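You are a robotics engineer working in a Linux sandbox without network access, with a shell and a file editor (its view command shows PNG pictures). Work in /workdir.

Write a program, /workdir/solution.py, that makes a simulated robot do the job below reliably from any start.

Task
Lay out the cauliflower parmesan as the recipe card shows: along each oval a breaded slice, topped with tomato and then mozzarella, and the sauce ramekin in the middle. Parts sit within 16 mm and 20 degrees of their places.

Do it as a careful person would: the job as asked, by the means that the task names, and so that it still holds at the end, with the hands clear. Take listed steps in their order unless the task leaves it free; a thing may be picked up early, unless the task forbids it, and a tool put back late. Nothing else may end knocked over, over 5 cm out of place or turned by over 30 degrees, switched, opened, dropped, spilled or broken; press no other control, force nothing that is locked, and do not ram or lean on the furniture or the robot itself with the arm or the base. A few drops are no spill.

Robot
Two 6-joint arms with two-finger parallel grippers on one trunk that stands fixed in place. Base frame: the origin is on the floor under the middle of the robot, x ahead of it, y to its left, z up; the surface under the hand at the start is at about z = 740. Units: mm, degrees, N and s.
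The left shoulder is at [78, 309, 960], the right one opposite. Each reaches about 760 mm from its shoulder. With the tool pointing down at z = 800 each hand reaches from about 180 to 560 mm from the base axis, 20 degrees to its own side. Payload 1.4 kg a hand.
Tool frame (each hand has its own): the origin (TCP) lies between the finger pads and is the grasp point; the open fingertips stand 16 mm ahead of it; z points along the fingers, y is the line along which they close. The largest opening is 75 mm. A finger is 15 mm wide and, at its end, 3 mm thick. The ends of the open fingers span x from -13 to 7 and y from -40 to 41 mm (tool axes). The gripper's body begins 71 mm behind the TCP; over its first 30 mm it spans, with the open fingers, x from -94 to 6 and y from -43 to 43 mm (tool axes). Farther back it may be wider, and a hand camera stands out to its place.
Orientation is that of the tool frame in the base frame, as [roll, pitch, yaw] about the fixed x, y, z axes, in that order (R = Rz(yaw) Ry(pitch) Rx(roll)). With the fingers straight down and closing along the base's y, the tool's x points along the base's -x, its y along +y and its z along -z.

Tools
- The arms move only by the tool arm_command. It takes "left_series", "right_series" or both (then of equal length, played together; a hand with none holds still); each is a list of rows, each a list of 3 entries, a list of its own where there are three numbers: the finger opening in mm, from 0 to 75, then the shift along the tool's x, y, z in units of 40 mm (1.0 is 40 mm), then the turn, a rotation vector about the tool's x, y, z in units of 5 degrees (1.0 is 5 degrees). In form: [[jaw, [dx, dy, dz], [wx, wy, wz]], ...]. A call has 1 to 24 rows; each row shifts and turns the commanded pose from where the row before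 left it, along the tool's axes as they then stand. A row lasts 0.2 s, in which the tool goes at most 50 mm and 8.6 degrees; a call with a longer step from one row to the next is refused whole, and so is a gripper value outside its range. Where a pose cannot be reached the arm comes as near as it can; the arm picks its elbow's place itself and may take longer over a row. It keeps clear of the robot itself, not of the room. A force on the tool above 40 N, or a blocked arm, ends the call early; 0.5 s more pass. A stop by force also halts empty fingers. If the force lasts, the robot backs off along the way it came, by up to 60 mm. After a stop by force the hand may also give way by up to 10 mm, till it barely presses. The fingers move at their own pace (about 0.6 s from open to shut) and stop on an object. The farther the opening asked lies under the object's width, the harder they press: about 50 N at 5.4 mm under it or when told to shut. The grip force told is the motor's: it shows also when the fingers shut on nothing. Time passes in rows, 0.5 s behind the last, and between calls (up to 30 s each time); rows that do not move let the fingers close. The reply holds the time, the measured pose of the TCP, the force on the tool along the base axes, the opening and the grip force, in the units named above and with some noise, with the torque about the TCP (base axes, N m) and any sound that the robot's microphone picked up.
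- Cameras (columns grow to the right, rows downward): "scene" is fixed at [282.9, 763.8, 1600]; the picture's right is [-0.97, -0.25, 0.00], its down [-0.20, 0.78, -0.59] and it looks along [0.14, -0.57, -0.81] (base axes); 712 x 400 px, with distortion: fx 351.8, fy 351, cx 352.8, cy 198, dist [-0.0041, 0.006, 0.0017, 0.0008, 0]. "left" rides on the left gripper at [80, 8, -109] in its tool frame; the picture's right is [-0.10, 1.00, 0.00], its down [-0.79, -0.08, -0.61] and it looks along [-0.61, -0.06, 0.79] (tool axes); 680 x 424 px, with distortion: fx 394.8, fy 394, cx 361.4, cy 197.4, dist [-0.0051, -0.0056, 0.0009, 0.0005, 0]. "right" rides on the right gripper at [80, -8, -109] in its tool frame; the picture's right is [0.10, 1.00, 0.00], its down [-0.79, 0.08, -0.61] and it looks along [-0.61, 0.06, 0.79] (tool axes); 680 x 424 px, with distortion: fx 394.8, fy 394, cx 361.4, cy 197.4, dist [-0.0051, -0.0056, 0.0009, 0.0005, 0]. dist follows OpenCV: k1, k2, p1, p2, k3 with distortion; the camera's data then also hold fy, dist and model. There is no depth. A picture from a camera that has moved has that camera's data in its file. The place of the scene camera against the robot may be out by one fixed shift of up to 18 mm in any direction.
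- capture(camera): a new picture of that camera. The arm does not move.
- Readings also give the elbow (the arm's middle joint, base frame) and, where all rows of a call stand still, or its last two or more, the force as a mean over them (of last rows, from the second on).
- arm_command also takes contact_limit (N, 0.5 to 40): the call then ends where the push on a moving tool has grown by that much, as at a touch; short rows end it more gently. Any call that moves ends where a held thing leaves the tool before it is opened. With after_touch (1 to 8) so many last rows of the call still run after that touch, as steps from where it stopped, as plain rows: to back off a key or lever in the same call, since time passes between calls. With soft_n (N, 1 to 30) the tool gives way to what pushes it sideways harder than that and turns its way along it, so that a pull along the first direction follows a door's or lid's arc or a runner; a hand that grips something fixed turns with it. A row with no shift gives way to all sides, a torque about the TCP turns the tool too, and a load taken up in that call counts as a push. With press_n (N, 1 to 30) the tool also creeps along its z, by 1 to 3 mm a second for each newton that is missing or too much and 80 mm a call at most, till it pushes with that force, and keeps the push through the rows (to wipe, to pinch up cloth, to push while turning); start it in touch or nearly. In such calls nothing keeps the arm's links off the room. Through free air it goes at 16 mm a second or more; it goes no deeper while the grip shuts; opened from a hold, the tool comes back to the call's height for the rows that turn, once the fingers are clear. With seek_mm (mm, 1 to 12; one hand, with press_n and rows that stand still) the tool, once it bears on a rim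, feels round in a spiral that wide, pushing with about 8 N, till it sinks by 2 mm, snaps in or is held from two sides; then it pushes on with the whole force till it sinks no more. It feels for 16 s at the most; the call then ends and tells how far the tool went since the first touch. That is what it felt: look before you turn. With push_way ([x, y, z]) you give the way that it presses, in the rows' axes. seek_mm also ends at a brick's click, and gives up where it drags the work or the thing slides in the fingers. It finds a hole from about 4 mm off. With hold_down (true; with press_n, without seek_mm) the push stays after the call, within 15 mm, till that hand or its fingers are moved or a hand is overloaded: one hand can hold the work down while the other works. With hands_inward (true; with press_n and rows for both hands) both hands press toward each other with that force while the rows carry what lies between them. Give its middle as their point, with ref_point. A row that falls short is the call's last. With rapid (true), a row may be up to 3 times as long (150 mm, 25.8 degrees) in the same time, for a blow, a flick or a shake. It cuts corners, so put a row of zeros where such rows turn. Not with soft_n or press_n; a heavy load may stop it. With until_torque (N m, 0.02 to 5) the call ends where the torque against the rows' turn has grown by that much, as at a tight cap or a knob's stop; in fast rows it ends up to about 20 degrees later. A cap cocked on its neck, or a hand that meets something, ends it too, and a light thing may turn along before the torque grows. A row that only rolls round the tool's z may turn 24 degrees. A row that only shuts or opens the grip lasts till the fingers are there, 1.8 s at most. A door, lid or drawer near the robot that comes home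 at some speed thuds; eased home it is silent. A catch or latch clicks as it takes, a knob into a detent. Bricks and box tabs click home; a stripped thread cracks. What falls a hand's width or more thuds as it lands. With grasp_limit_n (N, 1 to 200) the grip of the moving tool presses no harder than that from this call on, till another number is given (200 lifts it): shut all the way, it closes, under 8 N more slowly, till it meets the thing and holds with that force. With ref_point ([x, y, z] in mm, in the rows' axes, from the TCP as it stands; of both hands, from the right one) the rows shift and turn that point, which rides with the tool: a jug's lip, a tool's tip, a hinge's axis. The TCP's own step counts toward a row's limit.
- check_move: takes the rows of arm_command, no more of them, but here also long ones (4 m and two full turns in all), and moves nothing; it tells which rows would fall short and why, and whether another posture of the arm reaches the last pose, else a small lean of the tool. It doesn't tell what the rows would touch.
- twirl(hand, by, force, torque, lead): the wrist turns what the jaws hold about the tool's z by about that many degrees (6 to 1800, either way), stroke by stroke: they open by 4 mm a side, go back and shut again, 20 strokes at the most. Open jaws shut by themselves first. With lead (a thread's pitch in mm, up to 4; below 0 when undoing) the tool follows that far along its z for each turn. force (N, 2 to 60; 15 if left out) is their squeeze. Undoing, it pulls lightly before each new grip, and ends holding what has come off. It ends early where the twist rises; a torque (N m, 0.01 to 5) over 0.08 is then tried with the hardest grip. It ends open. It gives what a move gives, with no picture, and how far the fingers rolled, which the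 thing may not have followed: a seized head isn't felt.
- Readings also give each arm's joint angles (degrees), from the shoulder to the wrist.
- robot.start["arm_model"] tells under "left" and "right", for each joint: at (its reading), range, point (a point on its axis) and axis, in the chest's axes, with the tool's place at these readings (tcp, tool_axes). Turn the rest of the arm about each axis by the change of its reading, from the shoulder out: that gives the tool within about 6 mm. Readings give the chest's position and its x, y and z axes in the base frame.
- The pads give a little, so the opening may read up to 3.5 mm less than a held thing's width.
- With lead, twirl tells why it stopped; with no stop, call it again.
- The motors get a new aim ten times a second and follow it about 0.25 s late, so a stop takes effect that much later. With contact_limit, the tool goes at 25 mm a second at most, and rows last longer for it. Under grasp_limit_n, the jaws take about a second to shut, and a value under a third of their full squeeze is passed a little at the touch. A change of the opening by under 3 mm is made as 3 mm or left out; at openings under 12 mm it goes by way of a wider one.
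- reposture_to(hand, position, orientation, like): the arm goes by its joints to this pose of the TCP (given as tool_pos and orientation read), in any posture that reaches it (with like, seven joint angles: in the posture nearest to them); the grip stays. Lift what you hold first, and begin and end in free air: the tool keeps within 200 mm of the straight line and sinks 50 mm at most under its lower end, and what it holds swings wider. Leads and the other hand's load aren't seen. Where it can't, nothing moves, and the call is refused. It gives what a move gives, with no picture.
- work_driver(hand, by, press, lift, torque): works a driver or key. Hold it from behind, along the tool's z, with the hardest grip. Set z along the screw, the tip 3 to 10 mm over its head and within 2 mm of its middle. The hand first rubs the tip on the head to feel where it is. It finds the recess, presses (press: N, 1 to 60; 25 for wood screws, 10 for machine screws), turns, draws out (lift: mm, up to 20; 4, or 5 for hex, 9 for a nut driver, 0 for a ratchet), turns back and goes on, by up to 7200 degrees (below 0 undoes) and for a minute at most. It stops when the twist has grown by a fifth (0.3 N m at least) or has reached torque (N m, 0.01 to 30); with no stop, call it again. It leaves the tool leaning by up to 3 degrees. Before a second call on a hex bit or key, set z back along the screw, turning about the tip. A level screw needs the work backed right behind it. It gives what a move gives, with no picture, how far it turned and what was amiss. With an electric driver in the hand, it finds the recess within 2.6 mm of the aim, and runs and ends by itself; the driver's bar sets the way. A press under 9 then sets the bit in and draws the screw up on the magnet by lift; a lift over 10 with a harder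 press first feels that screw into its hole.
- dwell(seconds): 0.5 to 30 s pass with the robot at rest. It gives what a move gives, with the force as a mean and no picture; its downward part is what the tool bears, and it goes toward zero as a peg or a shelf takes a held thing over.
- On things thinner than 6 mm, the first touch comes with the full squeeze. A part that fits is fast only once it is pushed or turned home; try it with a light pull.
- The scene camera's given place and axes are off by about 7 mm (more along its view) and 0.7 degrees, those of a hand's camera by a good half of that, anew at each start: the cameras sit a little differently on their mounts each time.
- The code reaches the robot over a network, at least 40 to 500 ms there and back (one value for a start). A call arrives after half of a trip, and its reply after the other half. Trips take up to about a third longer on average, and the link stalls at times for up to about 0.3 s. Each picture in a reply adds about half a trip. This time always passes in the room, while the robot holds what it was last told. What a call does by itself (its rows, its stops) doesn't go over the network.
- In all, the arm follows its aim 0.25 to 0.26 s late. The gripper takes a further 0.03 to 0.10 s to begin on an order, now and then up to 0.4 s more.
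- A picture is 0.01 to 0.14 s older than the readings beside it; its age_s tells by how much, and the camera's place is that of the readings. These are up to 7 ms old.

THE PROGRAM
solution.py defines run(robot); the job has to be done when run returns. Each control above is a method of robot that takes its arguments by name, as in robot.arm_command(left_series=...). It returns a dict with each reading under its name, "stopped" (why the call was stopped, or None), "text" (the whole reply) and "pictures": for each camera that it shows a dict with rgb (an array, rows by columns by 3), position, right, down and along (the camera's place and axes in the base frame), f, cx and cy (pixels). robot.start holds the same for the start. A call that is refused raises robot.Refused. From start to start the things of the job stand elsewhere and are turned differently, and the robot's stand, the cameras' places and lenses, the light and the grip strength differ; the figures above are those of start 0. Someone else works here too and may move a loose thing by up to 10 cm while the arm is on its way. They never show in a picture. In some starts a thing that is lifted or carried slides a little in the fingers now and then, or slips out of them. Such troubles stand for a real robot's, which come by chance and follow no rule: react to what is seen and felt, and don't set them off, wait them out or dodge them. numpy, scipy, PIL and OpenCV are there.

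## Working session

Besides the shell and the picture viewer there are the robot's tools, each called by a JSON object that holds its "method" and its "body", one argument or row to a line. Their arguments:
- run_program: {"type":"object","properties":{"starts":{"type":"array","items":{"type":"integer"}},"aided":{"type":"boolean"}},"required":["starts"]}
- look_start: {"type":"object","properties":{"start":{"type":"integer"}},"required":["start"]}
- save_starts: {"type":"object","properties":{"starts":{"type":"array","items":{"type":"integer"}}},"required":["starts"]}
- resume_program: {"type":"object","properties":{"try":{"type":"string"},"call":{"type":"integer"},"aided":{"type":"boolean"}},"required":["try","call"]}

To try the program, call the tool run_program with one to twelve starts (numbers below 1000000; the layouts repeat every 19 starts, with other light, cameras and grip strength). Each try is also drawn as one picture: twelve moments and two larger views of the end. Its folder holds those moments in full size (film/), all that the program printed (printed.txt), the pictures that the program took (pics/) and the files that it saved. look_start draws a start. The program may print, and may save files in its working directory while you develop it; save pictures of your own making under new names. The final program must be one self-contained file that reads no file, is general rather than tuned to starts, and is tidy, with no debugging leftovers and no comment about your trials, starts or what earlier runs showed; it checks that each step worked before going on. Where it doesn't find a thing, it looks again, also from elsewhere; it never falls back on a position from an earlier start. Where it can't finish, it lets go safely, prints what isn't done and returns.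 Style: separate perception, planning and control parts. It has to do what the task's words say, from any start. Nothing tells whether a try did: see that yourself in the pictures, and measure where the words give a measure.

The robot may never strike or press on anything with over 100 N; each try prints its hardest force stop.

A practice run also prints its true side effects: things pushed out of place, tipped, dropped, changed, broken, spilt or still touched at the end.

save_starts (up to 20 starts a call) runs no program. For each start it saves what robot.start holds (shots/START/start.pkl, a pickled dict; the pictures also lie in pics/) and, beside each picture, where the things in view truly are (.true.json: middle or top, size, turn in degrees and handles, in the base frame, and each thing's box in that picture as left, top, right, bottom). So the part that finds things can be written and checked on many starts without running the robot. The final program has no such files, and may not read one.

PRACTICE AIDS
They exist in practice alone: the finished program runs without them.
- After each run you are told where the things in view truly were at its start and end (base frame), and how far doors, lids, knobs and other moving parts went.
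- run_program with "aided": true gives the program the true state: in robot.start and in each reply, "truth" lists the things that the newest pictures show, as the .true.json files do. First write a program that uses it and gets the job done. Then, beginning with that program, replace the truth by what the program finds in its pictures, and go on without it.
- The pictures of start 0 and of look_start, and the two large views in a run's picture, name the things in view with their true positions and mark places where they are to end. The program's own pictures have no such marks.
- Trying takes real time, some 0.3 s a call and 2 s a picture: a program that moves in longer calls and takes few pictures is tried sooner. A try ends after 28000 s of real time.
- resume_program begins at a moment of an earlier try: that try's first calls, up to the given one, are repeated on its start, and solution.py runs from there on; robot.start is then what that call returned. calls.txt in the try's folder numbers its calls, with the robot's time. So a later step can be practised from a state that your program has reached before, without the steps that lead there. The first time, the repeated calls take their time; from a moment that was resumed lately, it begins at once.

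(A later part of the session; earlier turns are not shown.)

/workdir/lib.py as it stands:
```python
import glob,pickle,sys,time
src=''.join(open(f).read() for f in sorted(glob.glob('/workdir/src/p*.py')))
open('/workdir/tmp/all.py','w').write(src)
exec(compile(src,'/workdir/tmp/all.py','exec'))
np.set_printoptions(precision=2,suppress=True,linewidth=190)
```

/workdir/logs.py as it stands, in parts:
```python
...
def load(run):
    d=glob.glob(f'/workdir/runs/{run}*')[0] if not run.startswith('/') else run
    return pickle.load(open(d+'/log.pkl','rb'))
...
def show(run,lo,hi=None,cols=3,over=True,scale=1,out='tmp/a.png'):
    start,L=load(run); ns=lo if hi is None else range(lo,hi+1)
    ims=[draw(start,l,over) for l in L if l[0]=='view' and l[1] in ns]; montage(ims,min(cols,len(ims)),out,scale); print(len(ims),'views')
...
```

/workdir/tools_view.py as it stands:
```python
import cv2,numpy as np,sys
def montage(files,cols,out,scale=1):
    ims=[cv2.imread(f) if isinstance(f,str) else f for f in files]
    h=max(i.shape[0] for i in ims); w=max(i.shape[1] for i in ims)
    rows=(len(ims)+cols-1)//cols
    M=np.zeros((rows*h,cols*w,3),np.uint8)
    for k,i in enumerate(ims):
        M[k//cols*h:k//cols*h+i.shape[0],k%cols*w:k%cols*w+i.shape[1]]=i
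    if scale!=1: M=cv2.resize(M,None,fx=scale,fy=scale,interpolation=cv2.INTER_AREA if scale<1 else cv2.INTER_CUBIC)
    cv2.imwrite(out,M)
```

{"method": "run_program", "body": {
  "starts": [52,53,54,55,56,57,58,59,60,61,62,63],
  "aided": true
}}

```text
start 52: the program ran to its end; ended at 1137 s after 433 calls; force stops 0; side effects: none; picture: runs/022_start52/film.png
truly, at the start (base frame, mm): lined baking sheet middle [489.0, 230.0, 747.0], turned -83.0 degrees; breaded cauliflower slice middle [342.0, 612.0, 753.0], turned -88.0 degrees; tomato slice middle [341.0, -114.0, 749.0], turned -93.0 degrees; vegan mozzarella slice middle [345.0, -41.0, 749.0], turned -93.0 degrees; breaded cauliflower slice middle [337.0, 494.0, 753.0], turned 85.0 degrees; tomato slice middle [445.0, -46.0, 749.0], turned -43.0 degrees; vegan mozzarella slice middle [338.0, -187.0, 749.0], turned -93.0 degrees; breaded cauliflower slice middle [442.0, 608.0, 753.0], turned 92.0 degrees; tomato slice middle [438.0, -192.0, 749.0], turned 7.0 degrees; vegan mozzarella slice middle [441.0, -119.0, 749.0], turned -93.0 degrees; breaded cauliflower slice middle [437.0, 490.0, 753.0], turned -95.0 degrees; tomato slice middle [541.0, -124.0, 749.0], turned 57.0 degrees; vegan mozzarella slice middle [537.0, -197.0, 749.0], turned -93.0 degrees; sauce ramekin middle [542.0, 485.0, 762.0], turned -92.0 degrees; cauliflower tray middle [445.0, 549.0, 747.0], turned -92.0 degrees; unbreaded cauliflower slice middle [546.0, 597.0, 752.0], turned -84.0 degrees
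truly, at the end (base frame, mm): lined baking sheet middle [489.0, 230.0, 747.0], turned -83.0 degrees; breaded cauliflower slice middle [427.0, 313.0, 753.0], turned -83.0 degrees; tomato slice middle [431.0, 313.0, 767.0], turned -45.0 degrees; vegan mozzarella slice middle [430.0, 313.0, 778.0], turned -35.0 degrees; breaded cauliflower slice middle [450.0, 136.0, 753.0], turned -87.0 degrees; tomato slice middle [531.0, 325.0, 767.0], turned 26.0 degrees; vegan mozzarella slice middle [552.0, 149.0, 778.0], turned -46.0 degrees; breaded cauliflower slice middle [551.0, 147.0, 753.0], turned -85.0 degrees; tomato slice middle [549.0, 149.0, 767.0], turned 55.0 degrees; vegan mozzarella slice middle [533.0, 324.0, 778.0], turned -35.0 degrees; breaded cauliflower slice middle [528.0, 326.0, 753.0], turned -84.0 degrees; tomato slice middle [452.0, 140.0, 767.0], turned 86.0 degrees; vegan mozzarella slice middle [450.0, 139.0, 778.0], turned -85.0 degrees; sauce ramekin middle [493.0, 228.0, 762.0], turned -122.0 degrees; cauliflower tray middle [445.0, 549.0, 747.0], turned -92.0 degrees; unbreaded cauliflower slice middle [546.0, 597.0, 752.0], turned -84.0 degrees
All parts are in place.
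calls 433 time 1136.5 cpu 76

start 53: the program ran to its end; ended at 2353 s after 771 calls; force stops 0; side effects: none; picture: runs/022_start53/film.png
truly, at the start (base frame, mm): lined baking sheet middle [403.0, 109.0, 747.0], turned -88.0 degrees; breaded cauliflower slice middle [237.0, 487.0, 753.0], turned -76.0 degrees; tomato slice middle [236.0, -210.0, 749.0], turned -90.0 degrees; vegan mozzarella slice middle [236.0, -137.0, 749.0], turned -90.0 degrees; breaded cauliflower slice middle [258.0, 371.0, 753.0], turned 97.0 degrees; tomato slice middle [336.0, -136.0, 749.0], turned -40.0 degrees; vegan mozzarella slice middle [236.0, -283.0, 749.0], turned -90.0 degrees; breaded cauliflower slice middle [336.0, 505.0, 753.0], turned 104.0 degrees; tomato slice middle [336.0, -282.0, 749.0], turned 10.0 degrees; vegan mozzarella slice middle [336.0, -209.0, 749.0], turned -90.0 degrees; breaded cauliflower slice middle [356.0, 389.0, 753.0], turned -83.0 degrees; tomato slice middle [436.0, -209.0, 749.0], turned 60.0 degrees; vegan mozzarella slice middle [436.0, -282.0, 749.0], turned -90.0 degrees; sauce ramekin middle [460.0, 406.0, 762.0], turned -80.0 degrees; cauliflower tray middle [351.0, 448.0, 747.0], turned -80.0 degrees; unbreaded cauliflower slice middle [440.0, 516.0, 752.0], turned -72.0 degrees
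truly, at the end (base frame, mm): lined baking sheet middle [403.0, 109.0, 747.0], turned -88.0 degrees; breaded cauliflower slice middle [348.0, 193.0, 753.0], turned -92.0 degrees; tomato slice middle [358.0, 18.0, 767.0], turned 23.0 degrees; vegan mozzarella slice middle [348.0, 195.0, 778.0], turned -136.0 degrees; breaded cauliflower slice middle [355.0, 17.0, 753.0], turned -91.0 degrees; tomato slice middle [448.0, 200.0, 767.0], turned 3.0 degrees; vegan mozzarella slice middle [356.0, 17.0, 778.0], turned -17.0 degrees; breaded cauliflower slice middle [455.0, 21.0, 753.0], turned -85.0 degrees; tomato slice middle [350.0, 196.0, 767.0], turned 24.0 degrees; vegan mozzarella slice middle [451.0, 199.0, 778.0], turned -46.0 degrees; breaded cauliflower slice middle [449.0, 198.0, 753.0], turned -91.0 degrees; tomato slice middle [459.0, 24.0, 767.0], turned 93.0 degrees; vegan mozzarella slice middle [460.0, 25.0, 778.0], turned -100.0 degrees; sauce ramekin middle [408.0, 106.0, 762.0], turned -130.0 degrees; cauliflower tray middle [351.0, 447.0, 747.0], turned -80.0 degrees; unbreaded cauliflower slice middle [440.0, 516.0, 752.0], turned -72.0 degrees
Looking again: a breaded slice slipped out.
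Looking again: a breaded slice slipped out.
Looking again: a breaded slice slipped out.
All parts are in place.
calls 771 time 2353.4 cpu 320

start 54: the simulator could not run this start; take another

start 55: the program ran to its end; ended at 1541 s after 527 calls; force stops 0; side effects: none; picture: runs/022_start55/film.png
truly, at the start (base frame, mm): lined baking sheet middle [430.0, 114.0, 747.0], turned -84.0 degrees; breaded cauliflower slice middle [365.0, 490.0, 753.0], turned -72.0 degrees; tomato slice middle [335.0, -228.0, 749.0], turned -91.0 degrees; vegan mozzarella slice middle [337.0, -155.0, 749.0], turned -91.0 degrees; breaded cauliflower slice middle [394.0, 376.0, 753.0], turned 101.0 degrees; tomato slice middle [437.0, -157.0, 749.0], turned -41.0 degrees; vegan mozzarella slice middle [334.0, -301.0, 749.0], turned -91.0 degrees; breaded cauliflower slice middle [462.0, 514.0, 753.0], turned 108.0 degrees; tomato slice middle [434.0, -303.0, 749.0], turned 9.0 degrees; vegan mozzarella slice middle [435.0, -230.0, 749.0], turned -91.0 degrees; breaded cauliflower slice middle [491.0, 400.0, 753.0], turned -79.0 degrees; tomato slice middle [535.0, -232.0, 749.0], turned 59.0 degrees; vegan mozzarella slice middle [534.0, -305.0, 749.0], turned -91.0 degrees; sauce ramekin middle [593.0, 425.0, 762.0], turned -76.0 degrees; topping tray middle [435.0, -230.0, 747.0], turned -91.0 degrees; cauliflower tray middle [481.0, 458.0, 747.0], turned -76.0 degrees
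truly, at the end (base frame, mm): lined baking sheet middle [430.0, 114.0, 747.0], turned -84.0 degrees; breaded cauliflower slice middle [370.0, 196.0, 753.0], turned -81.0 degrees; tomato slice middle [376.0, 196.0, 767.0], turned -55.0 degrees; vegan mozzarella slice middle [479.0, 204.0, 778.0], turned -44.0 degrees; breaded cauliflower slice middle [390.0, 21.0, 753.0], turned -85.0 degrees; tomato slice middle [476.0, 206.0, 767.0], turned -3.0 degrees; vegan mozzarella slice middle [391.0, 21.0, 778.0], turned -83.0 degrees; breaded cauliflower slice middle [469.0, 207.0, 753.0], turned -84.0 degrees; tomato slice middle [389.0, 22.0, 767.0], turned 7.0 degrees; vegan mozzarella slice middle [373.0, 200.0, 778.0], turned -44.0 degrees; breaded cauliflower slice middle [485.0, 31.0, 753.0], turned -80.0 degrees; tomato slice middle [488.0, 32.0, 767.0], turned 87.0 degrees; vegan mozzarella slice middle [492.0, 35.0, 778.0], turned -93.0 degrees; sauce ramekin middle [433.0, 114.0, 762.0], turned -117.0 degrees; cauliflower tray middle [481.0, 458.0, 747.0], turned -76.0 degrees; topping tray middle [435.0, -230.0, 747.0], turned -91.0 degrees
Looking again: a breaded slice slipped out.
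All parts are in place.
calls 527 time 1540.7 cpu 84

start 56: the program ran to its end; ended at 1219 s after 479 calls; force stops 0; side effects: none; picture: runs/022_start56/film.png
truly, at the start (base frame, mm): lined baking sheet middle [478.0, 105.0, 747.0], turned -92.0 degrees; breaded cauliflower slice middle [369.0, 515.0, 753.0], turned -98.0 degrees; tomato slice middle [341.0, -217.0, 749.0], turned -89.0 degrees; vegan mozzarella slice middle [339.0, -144.0, 749.0], turned -89.0 degrees; breaded cauliflower slice middle [345.0, 400.0, 753.0], turned 75.0 degrees; tomato slice middle [439.0, -142.0, 749.0], turned -39.0 degrees; vegan mozzarella slice middle [343.0, -290.0, 749.0], turned -89.0 degrees; breaded cauliflower slice middle [467.0, 495.0, 753.0], turned 82.0 degrees; tomato slice middle [443.0, -288.0, 749.0], turned 11.0 degrees; vegan mozzarella slice middle [441.0, -215.0, 749.0], turned -89.0 degrees; breaded cauliflower slice middle [443.0, 380.0, 753.0], turned -105.0 degrees; tomato slice middle [541.0, -213.0, 749.0], turned 61.0 degrees; vegan mozzarella slice middle [542.0, -286.0, 749.0], turned -89.0 degrees; sauce ramekin middle [546.0, 358.0, 762.0], turned -102.0 degrees; cauliflower tray middle [460.0, 436.0, 747.0], turned -102.0 degrees; topping tray middle [441.0, -215.0, 747.0], turned -89.0 degrees
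truly, at the end (base frame, mm): lined baking sheet middle [478.0, 105.0, 747.0], turned -92.0 degrees; breaded cauliflower slice middle [431.0, 192.0, 753.0], turned -93.0 degrees; tomato slice middle [427.0, 197.0, 767.0], turned -43.0 degrees; vegan mozzarella slice middle [535.0, 191.0, 778.0], turned -42.0 degrees; breaded cauliflower slice middle [427.0, 20.0, 753.0], turned -94.0 degrees; tomato slice middle [531.0, 192.0, 767.0], turned -1.0 degrees; vegan mozzarella slice middle [424.0, 19.0, 778.0], turned -102.0 degrees; breaded cauliflower slice middle [525.0, 11.0, 753.0], turned -97.0 degrees; tomato slice middle [423.0, 20.0, 767.0], turned -12.0 degrees; vegan mozzarella slice middle [429.0, 193.0, 778.0], turned -43.0 degrees; breaded cauliflower slice middle [530.0, 192.0, 753.0], turned -93.0 degrees; tomato slice middle [524.0, 17.0, 767.0], turned 88.0 degrees; vegan mozzarella slice middle [524.0, 16.0, 778.0], turned -92.0 degrees; sauce ramekin middle [479.0, 104.0, 762.0], turned -171.0 degrees; topping tray middle [441.0, -215.0, 747.0], turned -89.0 degrees; cauliflower tray middle [460.0, 436.0, 747.0], turned -102.0 degrees
Looking again: a breaded slice slipped out.
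All parts are in place.
calls 479 time 1219.4 cpu 89

start 57: the program ran to its end; ended at 1285 s after 475 calls; force stops 0; side effects: none; picture: runs/022_start57/film.png
truly, at the start (base frame, mm): lined baking sheet middle [495.0, 171.0, 747.0], turned -19.0 degrees; breaded cauliflower slice middle [416.0, 562.0, 753.0], turned -83.0 degrees; tomato slice middle [404.0, -169.0, 749.0], turned -94.0 degrees; vegan mozzarella slice middle [409.0, -96.0, 749.0], turned -94.0 degrees; breaded cauliflower slice middle [423.0, 444.0, 753.0], turned 90.0 degrees; tomato slice middle [509.0, -102.0, 749.0], turned -44.0 degrees; vegan mozzarella slice middle [399.0, -241.0, 749.0], turned -94.0 degrees; breaded cauliflower slice middle [516.0, 568.0, 753.0], turned 97.0 degrees; tomato slice middle [499.0, -248.0, 749.0], turned 6.0 degrees; vegan mozzarella slice middle [504.0, -175.0, 749.0], turned -94.0 degrees; breaded cauliflower slice middle [523.0, 450.0, 753.0], turned -90.0 degrees; tomato slice middle [604.0, -181.0, 749.0], turned 56.0 degrees; vegan mozzarella slice middle [599.0, -254.0, 749.0], turned -94.0 degrees; sauce ramekin middle [628.0, 455.0, 762.0], turned -87.0 degrees; topping tray middle [504.0, -175.0, 747.0], turned -94.0 degrees; cauliflower tray middle [525.0, 509.0, 747.0], turned -87.0 degrees
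truly, at the end (base frame, mm): lined baking sheet middle [495.0, 171.0, 747.0], turned -19.0 degrees; breaded cauliflower slice middle [432.0, 246.0, 753.0], turned -20.0 degrees; tomato slice middle [428.0, 247.0, 767.0], turned -51.0 degrees; vegan mozzarella slice middle [430.0, 247.0, 778.0], turned -53.0 degrees; breaded cauliflower slice middle [565.0, 92.0, 753.0], turned -21.0 degrees; tomato slice middle [597.0, 188.0, 767.0], turned -3.0 degrees; vegan mozzarella slice middle [595.0, 190.0, 778.0], turned -43.0 degrees; breaded cauliflower slice middle [593.0, 188.0, 753.0], turned -19.0 degrees; tomato slice middle [398.0, 154.0, 767.0], turned 7.0 degrees; vegan mozzarella slice middle [397.0, 155.0, 778.0], turned -63.0 degrees; breaded cauliflower slice middle [396.0, 151.0, 753.0], turned -21.0 degrees; tomato slice middle [560.0, 94.0, 767.0], turned 97.0 degrees; vegan mozzarella slice middle [562.0, 95.0, 778.0], turned -3.0 degrees; sauce ramekin middle [492.0, 172.0, 762.0], turned -117.0 degrees; cauliflower tray middle [525.0, 509.0, 747.0], turned -87.0 degrees; topping tray middle [504.0, -175.0, 747.0], turned -94.0 degrees
Looking again: a breaded slice does not lie between the fingers.
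All parts are in place.
calls 475 time 1284.9 cpu 79

start 58: the program ran to its end; ended at 1202 s after 471 calls; force stops 0; side effects: none; picture: runs/022_start58/film.png
truly, at the start (base frame, mm): lined baking sheet middle [330.0, 150.0, 747.0], turned -6.0 degrees; breaded cauliflower slice middle [288.0, 478.0, 753.0], turned -86.0 degrees; tomato slice middle [247.0, -163.0, 749.0], turned -88.0 degrees; vegan mozzarella slice middle [245.0, -90.0, 749.0], turned -88.0 degrees; breaded cauliflower slice middle [288.0, 360.0, 753.0], turned 87.0 degrees; tomato slice middle [345.0, -87.0, 749.0], turned -38.0 degrees; vegan mozzarella slice middle [250.0, -236.0, 749.0], turned -88.0 degrees; breaded cauliflower slice middle [388.0, 477.0, 753.0], turned 94.0 degrees; tomato slice middle [350.0, -233.0, 749.0], turned 12.0 degrees; vegan mozzarella slice middle [347.0, -160.0, 749.0], turned -88.0 degrees; breaded cauliflower slice middle [387.0, 359.0, 753.0], turned -93.0 degrees; tomato slice middle [447.0, -157.0, 749.0], turned 62.0 degrees; vegan mozzarella slice middle [449.0, -230.0, 749.0], turned -88.0 degrees; sauce ramekin middle [493.0, 358.0, 762.0], turned -90.0 degrees; cauliflower tray middle [393.0, 418.0, 747.0], turned -90.0 degrees; topping tray middle [347.0, -160.0, 747.0], turned -88.0 degrees
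truly, at the end (base frame, mm): lined baking sheet middle [330.0, 150.0, 747.0], turned -6.0 degrees; breaded cauliflower slice middle [251.0, 207.0, 753.0], turned -5.0 degrees; tomato slice middle [248.0, 209.0, 767.0], turned 178.0 degrees; vegan mozzarella slice middle [248.0, 210.0, 778.0], turned -84.0 degrees; breaded cauliflower slice middle [413.0, 89.0, 753.0], turned -9.0 degrees; tomato slice middle [423.0, 185.0, 767.0], turned -4.0 degrees; vegan mozzarella slice middle [239.0, 110.0, 778.0], turned -154.0 degrees; breaded cauliflower slice middle [424.0, 188.0, 753.0], turned -8.0 degrees; tomato slice middle [239.0, 109.0, 767.0], turned -44.0 degrees; vegan mozzarella slice middle [425.0, 190.0, 778.0], turned -43.0 degrees; breaded cauliflower slice middle [241.0, 105.0, 753.0], turned -6.0 degrees; tomato slice middle [414.0, 93.0, 767.0], turned 86.0 degrees; vegan mozzarella slice middle [415.0, 93.0, 778.0], turned -94.0 degrees; sauce ramekin middle [330.0, 149.0, 762.0], turned -121.0 degrees; cauliflower tray middle [393.0, 418.0, 747.0], turned -90.0 degrees; topping tray middle [347.0, -160.0, 747.0], turned -88.0 degrees
Looking again: a breaded slice slipped out.
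All parts are in place.
calls 471 time 1202.4 cpu 74

start 59: the simulator could not run this start; take another

start 60: the program ran to its end; ended at 1405 s after 525 calls; force stops 0; side effects: none; picture: runs/022_start60/film.png
truly, at the start (base frame, mm): lined baking sheet middle [436.0, 87.0, 747.0], turned -96.0 degrees; breaded cauliflower slice middle [366.0, 479.0, 753.0], turned -93.0 degrees; tomato slice middle [340.0, -264.0, 749.0], turned -89.0 degrees; vegan mozzarella slice middle [339.0, -191.0, 749.0], turned -89.0 degrees; breaded cauliflower slice middle [351.0, 362.0, 753.0], turned 80.0 degrees; tomato slice middle [439.0, -189.0, 749.0], turned -39.0 degrees; vegan mozzarella slice middle [341.0, -337.0, 749.0], turned -89.0 degrees; breaded cauliflower slice middle [466.0, 466.0, 753.0], turned 87.0 degrees; tomato slice middle [441.0, -335.0, 749.0], turned 11.0 degrees; vegan mozzarella slice middle [440.0, -262.0, 749.0], turned -89.0 degrees; breaded cauliflower slice middle [450.0, 349.0, 753.0], turned -100.0 degrees; tomato slice middle [540.0, -261.0, 749.0], turned 61.0 degrees; vegan mozzarella slice middle [541.0, -334.0, 749.0], turned -89.0 degrees; sauce ramekin middle [554.0, 335.0, 762.0], turned -97.0 degrees; topping tray middle [440.0, -262.0, 747.0], turned -89.0 degrees; cauliflower tray middle [463.0, 407.0, 747.0], turned -97.0 degrees
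truly, at the end (base frame, mm): lined baking sheet middle [436.0, 87.0, 747.0], turned -96.0 degrees; breaded cauliflower slice middle [391.0, 180.0, 753.0], turned -95.0 degrees; tomato slice middle [394.0, 180.0, 767.0], turned -76.0 degrees; vegan mozzarella slice middle [498.0, 169.0, 778.0], turned -49.0 degrees; breaded cauliflower slice middle [479.0, -10.0, 753.0], turned -95.0 degrees; tomato slice middle [495.0, 170.0, 767.0], turned 15.0 degrees; vegan mozzarella slice middle [377.0, 6.0, 778.0], turned 12.0 degrees; breaded cauliflower slice middle [495.0, 169.0, 753.0], turned -97.0 degrees; tomato slice middle [378.0, 7.0, 767.0], turned 124.0 degrees; vegan mozzarella slice middle [395.0, 183.0, 778.0], turned -36.0 degrees; breaded cauliflower slice middle [375.0, 7.0, 753.0], turned -91.0 degrees; tomato slice middle [480.0, -4.0, 767.0], turned 93.0 degrees; vegan mozzarella slice middle [481.0, -2.0, 778.0], turned -96.0 degrees; sauce ramekin middle [436.0, 87.0, 762.0], turned -127.0 degrees; topping tray middle [440.0, -262.0, 747.0], turned -89.0 degrees; cauliflower tray middle [463.0, 407.0, 747.0], turned -97.0 degrees
Looking again: a breaded slice slipped out.
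Looking again: a sauce ramekin does not lie between the fingers.
All parts are in place.
calls 525 time 1404.9 cpu 79

start 61: the program ran to its end; ended at 1293 s after 504 calls; force stops 0; side effects: none; picture: runs/022_start61/film.png
truly, at the start (base frame, mm): lined baking sheet middle [483.0, 92.0, 747.0], turned -79.0 degrees; breaded cauliflower slice middle [382.0, 486.0, 753.0], turned -87.0 degrees; tomato slice middle [335.0, -249.0, 749.0], turned -92.0 degrees; vegan mozzarella slice middle [338.0, -176.0, 749.0], turned -92.0 degrees; breaded cauliflower slice middle [380.0, 368.0, 753.0], turned 86.0 degrees; tomato slice middle [438.0, -180.0, 749.0], turned -42.0 degrees; vegan mozzarella slice middle [332.0, -321.0, 749.0], turned -92.0 degrees; breaded cauliflower slice middle [482.0, 484.0, 753.0], turned 93.0 degrees; tomato slice middle [432.0, -326.0, 749.0], turned 8.0 degrees; vegan mozzarella slice middle [435.0, -253.0, 749.0], turned -92.0 degrees; breaded cauliflower slice middle [480.0, 366.0, 753.0], turned -94.0 degrees; tomato slice middle [535.0, -257.0, 749.0], turned 58.0 degrees; vegan mozzarella slice middle [532.0, -330.0, 749.0], turned -92.0 degrees; sauce ramekin middle [585.0, 363.0, 762.0], turned -91.0 degrees; cauliflower tray middle [486.0, 425.0, 747.0], turned -91.0 degrees; topping tray middle [435.0, -253.0, 747.0], turned -92.0 degrees
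truly, at the end (base frame, mm): lined baking sheet middle [483.0, 92.0, 747.0], turned -79.0 degrees; breaded cauliflower slice middle [417.0, 165.0, 753.0], turned -79.0 degrees; tomato slice middle [414.0, 165.0, 767.0], turned -94.0 degrees; vegan mozzarella slice middle [520.0, 188.0, 778.0], turned -44.0 degrees; breaded cauliflower slice middle [548.0, 17.0, 753.0], turned -81.0 degrees; tomato slice middle [515.0, 189.0, 767.0], turned -5.0 degrees; vegan mozzarella slice middle [452.0, -4.0, 778.0], turned -95.0 degrees; breaded cauliflower slice middle [517.0, 189.0, 753.0], turned -82.0 degrees; tomato slice middle [452.0, -3.0, 767.0], turned -4.0 degrees; vegan mozzarella slice middle [415.0, 165.0, 778.0], turned -44.0 degrees; breaded cauliflower slice middle [451.0, -6.0, 753.0], turned -81.0 degrees; tomato slice middle [549.0, 17.0, 767.0], turned 85.0 degrees; vegan mozzarella slice middle [554.0, 16.0, 778.0], turned -94.0 degrees; sauce ramekin middle [481.0, 93.0, 762.0], turned -122.0 degrees; topping tray middle [440.0, -253.0, 747.0], turned -92.0 degrees; cauliflower tray middle [486.0, 425.0, 747.0], turned -91.0 degrees
Looking again: a mozzarella slice does not lie between the fingers.
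All parts are in place.
calls 504 time 1292.9 cpu 81

start 62: the program ran to its end; ended at 2336 s after 825 calls; force stops 0; side effects: none; picture: runs/022_start62/film.png
truly, at the start (base frame, mm): lined baking sheet middle [391.0, 205.0, 747.0], turned 172.0 degrees; breaded cauliflower slice middle [324.0, 547.0, 753.0], turned -84.0 degrees; tomato slice middle [304.0, -112.0, 749.0], turned -93.0 degrees; vegan mozzarella slice middle [308.0, -39.0, 749.0], turned -93.0 degrees; breaded cauliflower slice middle [327.0, 429.0, 753.0], turned 89.0 degrees; tomato slice middle [408.0, -44.0, 749.0], turned -43.0 degrees; vegan mozzarella slice middle [300.0, -185.0, 749.0], turned -93.0 degrees; breaded cauliflower slice middle [424.0, 550.0, 753.0], turned 96.0 degrees; tomato slice middle [399.0, -190.0, 749.0], turned 7.0 degrees; vegan mozzarella slice middle [403.0, -117.0, 749.0], turned -93.0 degrees; breaded cauliflower slice middle [427.0, 432.0, 753.0], turned -91.0 degrees; tomato slice middle [503.0, -123.0, 749.0], turned 57.0 degrees; vegan mozzarella slice middle [499.0, -196.0, 749.0], turned -93.0 degrees; sauce ramekin middle [532.0, 434.0, 762.0], turned -88.0 degrees; topping tray middle [403.0, -117.0, 747.0], turned -93.0 degrees; cauliflower tray middle [430.0, 491.0, 747.0], turned -88.0 degrees
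truly, at the end (base frame, mm): lined baking sheet middle [391.0, 205.0, 747.0], turned 172.0 degrees; breaded cauliflower slice middle [315.0, 265.0, 753.0], turned -7.0 degrees; tomato slice middle [314.0, 268.0, 767.0], turned -42.0 degrees; vegan mozzarella slice middle [314.0, 267.0, 778.0], turned -51.0 degrees; breaded cauliflower slice middle [476.0, 141.0, 753.0], turned -12.0 degrees; tomato slice middle [488.0, 243.0, 767.0], turned -51.0 degrees; vegan mozzarella slice middle [297.0, 168.0, 778.0], turned -82.0 degrees; breaded cauliflower slice middle [489.0, 240.0, 753.0], turned -9.0 degrees; tomato slice middle [296.0, 169.0, 767.0], turned 68.0 degrees; vegan mozzarella slice middle [477.0, 142.0, 778.0], turned -31.0 degrees; breaded cauliflower slice middle [300.0, 166.0, 753.0], turned -8.0 degrees; tomato slice middle [472.0, 143.0, 767.0], turned 108.0 degrees; vegan mozzarella slice middle [488.0, 242.0, 778.0], turned -69.0 degrees; sauce ramekin middle [395.0, 205.0, 762.0], turned -129.0 degrees; cauliflower tray middle [430.0, 491.0, 747.0], turned -88.0 degrees; unbreaded cauliflower slice middle [529.0, 546.0, 752.0], turned -80.0 degrees
Looking again: a breaded slice slipped out.
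Looking again: a breaded slice slipped out.
Looking again: a breaded slice does not lie between the fingers.
Looking again: a mozzarella slice is not where it was.
Looking again: the fingers did not close on a mozzarella slice.
Looking again: a mozzarella slice is not where it was.
Looking again: the fingers did not close on a mozzarella slice.
Looking again: a mozzarella slice does not lie between the fingers.
Looking again: the fingers did not close on a mozzarella slice.
All parts are in place.
calls 825 time 2335.7 cpu 194

start 63: the program did not end by itself; ended at 962 s after 344 calls; force stops 0; side effects: none; picture: runs/022_start63/film.png
truly, at the start (base frame, mm): lined baking sheet middle [489.0, 193.0, 747.0], turned -165.0 degrees; breaded cauliflower slice middle [394.0, 592.0, 753.0], turned -86.0 degrees; tomato slice middle [393.0, -100.0, 749.0], turned -94.0 degrees; vegan mozzarella slice middle [398.0, -27.0, 749.0], turned -94.0 degrees; breaded cauliflower slice middle [396.0, 474.0, 753.0], turned 87.0 degrees; tomato slice middle [498.0, -34.0, 749.0], turned -44.0 degrees; vegan mozzarella slice middle [388.0, -173.0, 749.0], turned -94.0 degrees; breaded cauliflower slice middle [495.0, 593.0, 753.0], turned 94.0 degrees; tomato slice middle [488.0, -180.0, 749.0], turned 6.0 degrees; vegan mozzarella slice middle [493.0, -107.0, 749.0], turned -94.0 degrees; breaded cauliflower slice middle [495.0, 475.0, 753.0], turned -93.0 degrees; tomato slice middle [593.0, -114.0, 749.0], turned 56.0 degrees; vegan mozzarella slice middle [588.0, -187.0, 749.0], turned -94.0 degrees; sauce ramekin middle [601.0, 475.0, 762.0], turned -90.0 degrees; topping tray middle [493.0, -107.0, 747.0], turned -94.0 degrees; cauliflower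 tray middle [500.0, 534.0, 747.0], turned -90.0 degrees
truly, at the end (base frame, mm): lined baking sheet middle [489.0, 193.0, 747.0], turned -165.0 degrees; breaded cauliflower slice middle [563.0, 263.0, 753.0], turned 13.0 degrees; tomato slice middle [394.0, 219.0, 767.0], turned -30.0 degrees; vegan mozzarella slice middle [398.0, -27.0, 749.0], turned -94.0 degrees; breaded cauliflower slice middle [396.0, 219.0, 753.0], turned 11.0 degrees; tomato slice middle [498.0, -34.0, 749.0], turned -44.0 degrees; vegan mozzarella slice middle [388.0, -173.0, 749.0], turned -94.0 degrees; breaded cauliflower slice middle [592.0, 166.0, 753.0], turned 13.0 degrees; tomato slice middle [488.0, -180.0, 749.0], turned 6.0 degrees; vegan mozzarella slice middle [493.0, -107.0, 749.0], turned -94.0 degrees; breaded cauliflower slice middle [418.0, 120.0, 753.0], turned 14.0 degrees; tomato slice middle [593.0, -114.0, 749.0], turned 56.0 degrees; vegan mozzarella slice middle [588.0, -187.0, 749.0], turned -94.0 degrees; sauce ramekin middle [600.0, 475.0, 762.0], turned -90.0 degrees; cauliflower tray middle [500.0, 534.0, 747.0], turned -90.0 degrees; topping tray middle [493.0, -107.0, 747.0], turned -94.0 degrees
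```

```bash
cd /workdir; ls runs | tail -13; ls -la runs/022_start63 runs/022_start54 runs/022_start59 2>&1 | head -40; tail -5 runs/022_start63/calls.txt | cut -c1-200; cat runs/022_start63/printed.txt | tail; free -m; df -h /workdir /tmp | cat; du -sh runs
```

```text
021_start48
022_start52
022_start53
022_start54
022_start55
022_start56
022_start57
022_start58
022_start59
022_start60
022_start61
022_start62
022_start63
runs/022_start54:
total 120
drwxr-xr-x  4 agent agent  4096 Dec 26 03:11 .
drwxr-xr-x 65 agent agent  4096 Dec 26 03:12 ..
drwxr-xr-x  2 agent agent 12288 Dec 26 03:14 .link
drwxr-xr-x  2 agent agent  4096 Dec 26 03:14 pics
-rw-r--r--  1 agent agent     0 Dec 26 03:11 printed.txt
-rw-r--r--  1 agent agent 95418 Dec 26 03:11 solution.py

runs/022_start59:
total 120
drwxr-xr-x  4 agent agent  4096 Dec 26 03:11 .
drwxr-xr-x 65 agent agent  4096 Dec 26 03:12 ..
drwxr-xr-x  2 agent agent 12288 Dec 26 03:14 .link
drwxr-xr-x  2 agent agent  4096 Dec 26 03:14 pics
-rw-r--r--  1 agent agent     0 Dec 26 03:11 printed.txt
-rw-r--r--  1 agent agent 95418 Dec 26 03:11 solution.py

runs/022_start63:
total 1540
drwxr-xr-x  4 agent agent    4096 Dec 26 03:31 .
drwxr-xr-x 65 agent agent    4096 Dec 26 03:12 ..
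-rw-r--r--  1 agent agent    7760 Jan  1  1970 calls.txt
drwxr-xr-x  2 agent agent    4096 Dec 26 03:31 film
-rw-r--r--  1 agent agent 1442752 Jan  1  1970 film.png
drwxr-xr-x  2 agent agent   12288 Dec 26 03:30 pics
-rw-r--r--  1 agent agent       0 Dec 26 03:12 printed.txt
-rw-r--r--  1 agent agent   95418 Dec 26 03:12 solution.py
340 955.2 s arm_command
341 958.2 s arm_command
342 959.4 s reposture_to
343 961.7 s arm_command
344 962.1 s capture
               total        used        free      shared  buff/cache   available
Mem:            3984         344        3385          13         486        3639
Swap:              0           0           0
Filesystem      Size  Used Avail Use% Mounted on
/dev/vda        252G  5.3G   76G   7% /
/dev/vda        252G  5.3G   76G   7% /
3.9G	runs
```

```bash
cd /workdir && for s in 53 55 56 58 60 62; do echo == $s; grep -B7 "breaded slice slipped" runs/022_start$s/trace.txt | grep -vE "things|sheet|faint|^   [a-z]\(" | cut -c1-150; done
```

```text
== 53
   calibrated #126 [ 0.5  0.2  0.5 -0.4  1.4  0.3  7.7 -2.2 -5.4  0.2 -0.1 -0.1  0.5  0.1  1.9  0.8 -1. ] cpu 55
#126 left breaded slice [322.  510.6] -> [440.5 205.5] cost 0.3 [322.3 509.2 763.5 105.1   5. ] 74.0
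   #129 confirm [-0.6 -2. ] 2.0 views 1
   #133 look [ 0.6 -0.6]
   #134 down [322.4 506.6 763.5] gap [-0.3 -1.4 -0.9] w 74.9 0.1
   #135 grip 54.9 2.7
   #137 STOP stopped in row 22 (left hand): the held thing left the tool; the commanded pose is now the []
Looking again: a breaded slice slipped out.
--
#238 left breaded slice [387.3 390.6] -> [450.2  28.5] cost 0.1 [386.2 389.7 789.4  40.8   5. ] 74.0
   #247 confirm [0.7 0.7] -0.0 views 3
   #249 look [-6.6 -4.6]
   #252 down [380.3 385.8 789.4] gap [0.1 0.9 0. ] w 74.1 0.0
   #253 grip 53.6 6.4
   #254 STOP stopped in row 9 (left hand): the held thing left the tool; the commanded pose is now the  []
Looking again: a breaded slice slipped out.
--
   #406 confirm [0.2 0.2] -1.9 views 1
#406 left breaded slice [248.  376.6] -> [350.  25.] cost 6.9 [252.4 350.1 764.2  99.3  25. ] 61.9
   #409 confirm [-2.7 -1.3] 0.0 views 1
   #413 look [1.3 0.7]
   #414 down [251.1 348.7 764.1] gap [1.1 0.3 0.5] w 61.4 0.1
   #415 grip 43.4 5.9
   #417 STOP stopped in row 14 (left hand): the held thing left the tool; the commanded pose is now the []
Looking again: a breaded slice slipped out.
== 55
   #152 confirm [-1.7  1.1] 4.1 views 1
#152 left breaded slice [469.1 410.4] -> [474.5  41.8] cost 0.3 [468.7 411.8 763.5 -77.5   5. ] 74.0
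   #154 confirm [-2.  0.] 2.0 views 1
   #157 look [0.7 0.6]
   #158 down [467.4 412.3 763.5] gap [-1.1  0.2 -0.1] w 74.0 0.0
   #159 grip 54.8 6.7
   #160 STOP stopped in row 9 (left hand): the held thing left the tool; the commanded pose is now the  []
Looking again: a breaded slice slipped out.
== 56
   #167 confirm [-0.9  1. ] 1.0 views 1
#167 left breaded slice [349.5 392.6] -> [422.2  11.5] cost 0.2 [349.2 391.3 763.5  75.1   5. ] 74.0
   #169 confirm [2. 0.] -1.0 views 1
   #172 look [0. 2.]
   #173 down [351.2 393.3 763.5] gap [-0.1  0.2  1.4] w 74.4 0.1
   #174 grip 54.1 7.7
   #176 STOP stopped in row 10 (left hand): the held thing left the tool; the commanded pose is now the []
Looking again: a breaded slice slipped out.
== 58
   #148 confirm [ 0.6 -0.6] 0.1 views 1
#148 left breaded slice [380.3 358.9] -> [409.7  92.8] cost 0.3 [380.4 360.3 763.5 -91.7   5. ] 74.0
   #151 confirm [2.6 2.7] 1.0 views 1
   #154 look [ 0.  -0.7]
   #155 down [382.9 362.3 763.5] gap [-0.3  0.6 -0.7] w 73.7 0.1
   #156 grip 55.1 2.1
   #157 STOP stopped in row 11 (left hand): the held thing left the tool; the commanded pose is now the []
Looking again: a breaded slice slipped out.
== 60
   #175 confirm [-5.9  0.8] 2.0 views 1
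#175 left breaded slice [356.  356.9] -> [375.   -0.5] cost 0.2 [355.8 355.5 763.5  80.6   5. ] 74.0
   #177 confirm [-1.3  1.4] 0.0 views 1
   #181 look [ 0.7 -0.7]
   #182 down [355.2 356.2 763.5] gap [-0.7  0.3 -1. ] w 73.7 0.0
   #183 grip 53.2 7.5
   #185 STOP stopped in row 24 (left hand): the held thing left the tool; the commanded pose is now the []
Looking again: a breaded slice slipped out.
== 62
   calibrated #169 [-0.2  0.2 -0.3 -1.   0.8  0.4 -2.4  1.9 -0.8 -0.1  0.2  0.1  0.3  0.2  1.8  0.9 -0.7] cpu 59
#169 left breaded slice [332.6 428.5] -> [316.6 267.7] cost 0.1 [332.6 427.1 763.5  89.2   5. ] 74.0
   #172 confirm [-0.7  0. ] 2.0 views 1
   #176 look [ 0.7 -2. ]
   #177 down [332.6 425.1 763.5] gap [-0.9 -0.8 -1. ] w 75.0 0.1
   #178 grip 53.4 6.8
   #180 STOP stopped in row 9 (left hand): the held thing left the tool; the commanded pose is now the  []
Looking again: a breaded slice slipped out.
--
#197 left breaded slice [428.8 550.2] -> [490.  241.4] cost 0.1 [429.  548.8 763.5  97.8   5. ] 74.0
   #199 confirm [ 0.  -1.3] 0.0 views 1
   #205 look [ 0.7 -1.4]
   #207 down [429.7 546.1 763.5] gap [1.5 0.7 3.1] w 74.2 0.0
   #208 grip 54.5 5.9
   #212 place [0.8 0.4] 0.0 views 1
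   #213 STOP stopped in row 16 (left hand): the held thing left the tool; the commanded pose is now the []
Looking again: a breaded slice slipped out.
```

```bash
cd /workdir && grep -E "^#|Looking|things|faint|look|confirm|grip|down" runs/022_start62/trace.txt | sed -n '/mozzarella/,$p' | cut -c1-200 | head -90
```

```text
#452 left mozzarella slice [303.  378.7] -> [317.2 267.8] cost 0.2 [302.5 378.7 761.5   0.    0. ] 60.0
Looking again: a mozzarella slice is not where it was.
#462 survey [303.  378.7]
   things 14 [421.4 346.2] 744.0 (0, 0) 0.6883167363771445
#473 left mozzarella slice [421.4 346.2] -> [491.6 242.5] cost 0.2 [421.4 344.8 762.   90.    5. ] 60.0
   #479 confirm [-0.8 -6.5]  views 2
   #484 look [ 8.3 -1.4]
   #487 down [428.6 336.9 762. ] gap [-0.4 -0.1  0.3] w 60.0 0.0
Looking again: the fingers did not close on a mozzarella slice.
#490 survey [428.9 338.3]
   things 14 [408.  210.3] 744.0 (0, 0) 0.6413623451306099
#503 left mozzarella slice [408.  210.3] -> [491.6 241.1] cost 0.0 [406.6 210.6 762.  350.    5. ] 60.0
Looking again: a mozzarella slice is not where it was.
#512 survey [407.5 211.1]
   things 14 [418.6 341. ] 744.0 (0, 0) 0.7411567438661615
#524 left mozzarella slice [312.  -37.8] -> [315.1 267.7] cost 0.0 [311.1 -36.7 762.  310.    5. ] 60.0
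   #526 confirm [-0.4  0.4]  views 1
   #529 look [ 0.3 -0.3]
   #531 down [311.  -36.6 762. ] gap [ 0.3 -0.  -0.1] w 60.3 0.0
   #532 grip 40.0 6.4
   #539 down [315.7 267.5 790.6] gap [-1.6  0.9 -1.2] w 40.0 5.8
   #544 confirm [1.3 0.7]  views 1
#544 right mozzarella slice [ 303.9 -183.5] -> [302.6 168.4] cost 0.3 [ 301.8 -185.9  762.6   50.    15. ] 60.0
   #547 confirm [-0.3  0. ]  views 1
   #551 look [-0.6 -0.3]
   #552 down [ 300.9 -186.2  762.6] gap [ 0.1 -1.6  0.2] w 60.4 0.0
   #553 grip 40.0 3.2
   #560 down [300.  166.1 790.9] gap [-0.8  0.3 -0.7] w 40.0 3.0
   #565 confirm [ 1.3 -1.9]  views 1
#565 left mozzarella slice [ 407.  -116.2] -> [477.2 142.7] cost 1.1 [ 406.5 -113.   762.6  280.    15. ] 60.0
   #570 confirm [-0.4  0.1]  views 1
   #573 look [-0.1  0.7]
   #577 down [ 406.  -112.2  762.6] gap [-1.   0.9  1.7] w 60.0 0.1
   #578 grip 39.9 4.4
   #585 down [473.7 144.7 789.4] gap [-1.8  0.5 -1.1] w 39.9 4.6
   #590 confirm [3.6 0.7]  views 1
#590 left mozzarella slice [418.6 341. ] -> [491.2 242.6] cost 1.9 [418.8 339.6 762.  100.    5. ] 60.0
   #597 confirm [4.7 7.4]  views 3
   #600 look [ 4.7 -2. ]
   #603 down [427.6 348.7 762.4] gap [-0.1  1.1 -0.4] w 60.0 0.1
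Looking again: the fingers did not close on a mozzarella slice.
#606 survey [428.  346.4]
   things 14 [421.3 343.6] 744.0 (0, 0) 0.6905248777667462
#618 left mozzarella slice [421.3 343.6] -> [490.8 242.2] cost 3.7 [422.7 339.8 762.8 110.   20. ] 60.0
   #627 confirm [-48.   3.]  views 3
Looking again: a mozzarella slice does not lie between the fingers.
#632 survey [373.3 346.6]
   faint [('m', array([273., 225.]), 740, np.float64(0.58)), ('m', array([273., 223.]), 739, np.float64(0.57)), ('m', array([553., 361.]), 777, np.float64(0.55)), ('m', array([381., 337.]), 794, np.fl
   faint [('m', array([ 548., -227.]), 744, 0.61), ('m', array([ 702., -171.]), 744, 0.6), ('m', array([ 502., -193.]), 744, 0.58), ('m', array([388., 353.]), 781, np.float64(0.54))]
   things 14 [ 548.4 -226.6] 744.0 (0, 0) 0.6011868588036403
#728 right mozzarella slice [ 548.4 -226.6] -> [491.2 240.9] cost 18.1 [ 540.1 -227.1  760.8    3.3   50. ] 60.0
   #737 confirm [-1.9 -4. ]  views 2
   #740 look [0. 0.]
   #742 down [ 538.2 -231.1  760.8] gap [-1.  -0.  -0.9] w 60.0 0.1
Looking again: the fingers did not close on a mozzarella slice.
#745 survey [ 546.5 -230.6]
   things 14 [ 502.4 -188.3] 744.0 (0, 0) 0.8070549587170266
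#755 left mozzarella slice [ 502.4 -188.3] -> [489.9 241.7] cost 13.1 [ 495.7 -184.4  761.4  330.    45. ] 60.0
   #759 confirm [-0.7 -0.6]  views 1
   #764 look [0. 0.]
   #769 down [ 495.  -185.   761.4] gap [ 1.   2.  -1.3] w 60.5 0.0
   #770 grip 39.8 6.9
   #777 down [483.1 242.8 791.2] gap [ 0.5  0.7 -0.4] w 39.8 6.9
   #782 confirm [ 1.2 -0.3]  views 1
#782 left sauce ramekin [538.2 433.2] -> [396.5 204.9] cost 0.1 [536.1 432.5 773.9  20.   10. ] 75.0
   #784 confirm [-1.   1.1]  views 1
   #787 look [-0.3 -1.4]
   #789 down [534.8 432.2 773.9] gap [ 1.9 -0.5  3.4] w 74.8 0.0
   #790 grip 55.5 16.1
   #797 down [393.9 205.6 770. ] gap [ 0.7 -1.  -0.9] w 55.5 16.4
   #802 confirm [ 4.7 -0.5]  views 1
#802 survey [396.7 204.5]
   things 14 [400.7 204.6] 744.0 (0, 0) 0.8723320336548043
```

```bash
cd /workdir && grep -E "^   (s|b|m|t|u)\(|sheet|sighting|calibrated" runs/022_start62/trace.txt | head -14 | cut -c1-420; python - <<'EOF'
from logs import *
start,L=load('022_start62')
print([(l[1],l[2]['hand'][0]) for l in L if l[0]=='view' and l[1]<170])
show('022_start62',[455,484,600,737,740,759],cols=3,scale=0.8)
EOF
```

```text
   sighting left 238 0.94 0 [393.8 206.6  -9. ]
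   sighting right 262 0.90 0 [395.9 203.8  -8.7]
   sheet [396.3 205.4] -8.4 trays [(array([433.9, 489.1]), 2)]
   s(538,434,744)0.87 b(329,547,744,-83,r0.33)0.93 b(430,550,744,98,r0.33)0.93 b(333,429,744,89,r0.32)0.93 b(432,431,744,-92,r0.33)0.88 u(533,546,744,-77,r0.14)0.76 t(404,-190,744)0.92 t(509,-122,744)0.88 t(308,-111,744)0.86 t(412,-44,744)0.84 m(312,-38,744)0.97 m(304,-183,744)0.90 m(407,-116,744)0.78 m(295,384,744)0.76
   calibrated #169 [-0.1 -0.   0.1 -1.2  0.1  0.3 -1.8 -2.9  0.4  0.  -0.4 -0.2  0.5  0.2  1.8  0.8 -0.8] cpu 59
   calibrated #169 [-0.2  0.2 -0.3 -1.   0.8  0.4 -2.4  1.9 -0.8 -0.1  0.2  0.1  0.3  0.2  1.8  0.9 -0.7] cpu 59
   sheet [395.6 204.9] -8.5 trays [(array([434.5, 489.4]), 2)]
   s(537,434,744)0.87 b(328,547,744,-83,r0.33)0.93 b(429,550,744,98,r0.33)0.93 b(431,432,744,-92,r0.33)0.88 u(532,546,744,-77,r0.14)0.76 t(404,-190,744)0.92 t(509,-122,744)0.88 t(308,-111,744)0.86 t(412,-44,744)0.84 m(312,-38,744)0.97 m(304,-183,744)0.90 m(407,-116,744)0.78 m(294,384,744)0.76 b(335,414,744,55,r0.32,s0.07,-0.10)0.83
   sheet [396.3 205. ] -8.4 trays [(array([434.5, 488.1]), 2)]
   s(537,432,744)0.87 b(328,546,744,-83,r0.33)0.93 b(431,431,744,-92,r0.33)0.88 u(532,545,744,-77,r0.14)0.76 t(404,-190,744)0.92 t(509,-122,744)0.88 t(308,-111,744)0.86 t(412,-44,744)0.84 m(312,-38,744)0.97 m(304,-183,744)0.90 m(407,-116,744)0.78 m(294,383,744)0.76 b(335,412,744,55,r0.32,s0.07,-0.10)0.83 b(481,232,744,-20,r0.34)0.86
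   sheet [395.6 203.8] -8.5 trays [(array([433.7, 489.5]), 2)]
   s(538,434,744)0.87 b(329,548,744,-84,r0.33)0.93 b(432,431,744,-91,r0.33)0.88 u(533,546,744,-77,r0.14)0.76 t(404,-190,744)0.92 t(509,-122,744)0.88 t(308,-111,744)0.86 t(412,-44,744)0.84 m(312,-38,744)0.97 m(304,-183,744)0.90 m(407,-116,744)0.78 m(300,380,744)0.76 b(493,239,744,-6,r0.34)0.86 b(357,436,744,56,r0.31)0.94
   sheet [397.3 205.7] -8.3 trays [(array([433.1, 489.6]), 2)]
   s(538,433,744)0.87 u(536,545,744,-77,r0.14)0.76 m(312,-38,744)0.97 m(304,-183,744)0.90 m(407,-116,744)0.78 b(495,241,744,-6,r0.34)0.86 b(482,142,744,-11,r0.31)0.94 b(305,167,744,-6,r0.33)0.88 b(321,265,744,-4,r0.33)0.93 t(319,268,762)0.86 t(302,170,762)0.92 t(493,243,762)0.84 t(477,144,762)0.88 m(421,346,744)0.69
[(5, 'l'), (8, 'l'), (12, 'l'), (15, 'l'), (18, 'l'), (21, 'l'), (23, 'l'), (26, 'l'), (29, 'l'), (33, 'l'), (38, 'r'), (40, 'r'), (42, 'r'), (44, 'r'), (46, 'r'), (49, 'r'), (52, 'r'), (54, 'r'), (57, 'r'), (60, 'r'), (63, 'r'), (66, 'r'), (69, 'r'), (72, 'r'), (74, 'r'), (77, 'r'), (79, 'r'), (84, 'l'), (86, 'l'), (89, 'l'), (92, 'l'), (95, 'l'), (97, 'l'), (100, 'l'), (102, 'l'), (105, 'l'), (109, 'r'), (112, 'r'), (115, 'r'), (118, 'r'), (121, 'r'), (123, 'r'), (126, 'r'), (128, 'r'), (131, 'r'), (134, 'r'), (137, 'r'), (141, 'r'), (144, 'r'), (147, 'r'), (150, 'l'), (152, 'l'), (154, 'l'), (156, 'l'), (158, 'l'), (161, 'l'), (165, 'l'), (167, 'l'), (169, 'l')]
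5 views
```

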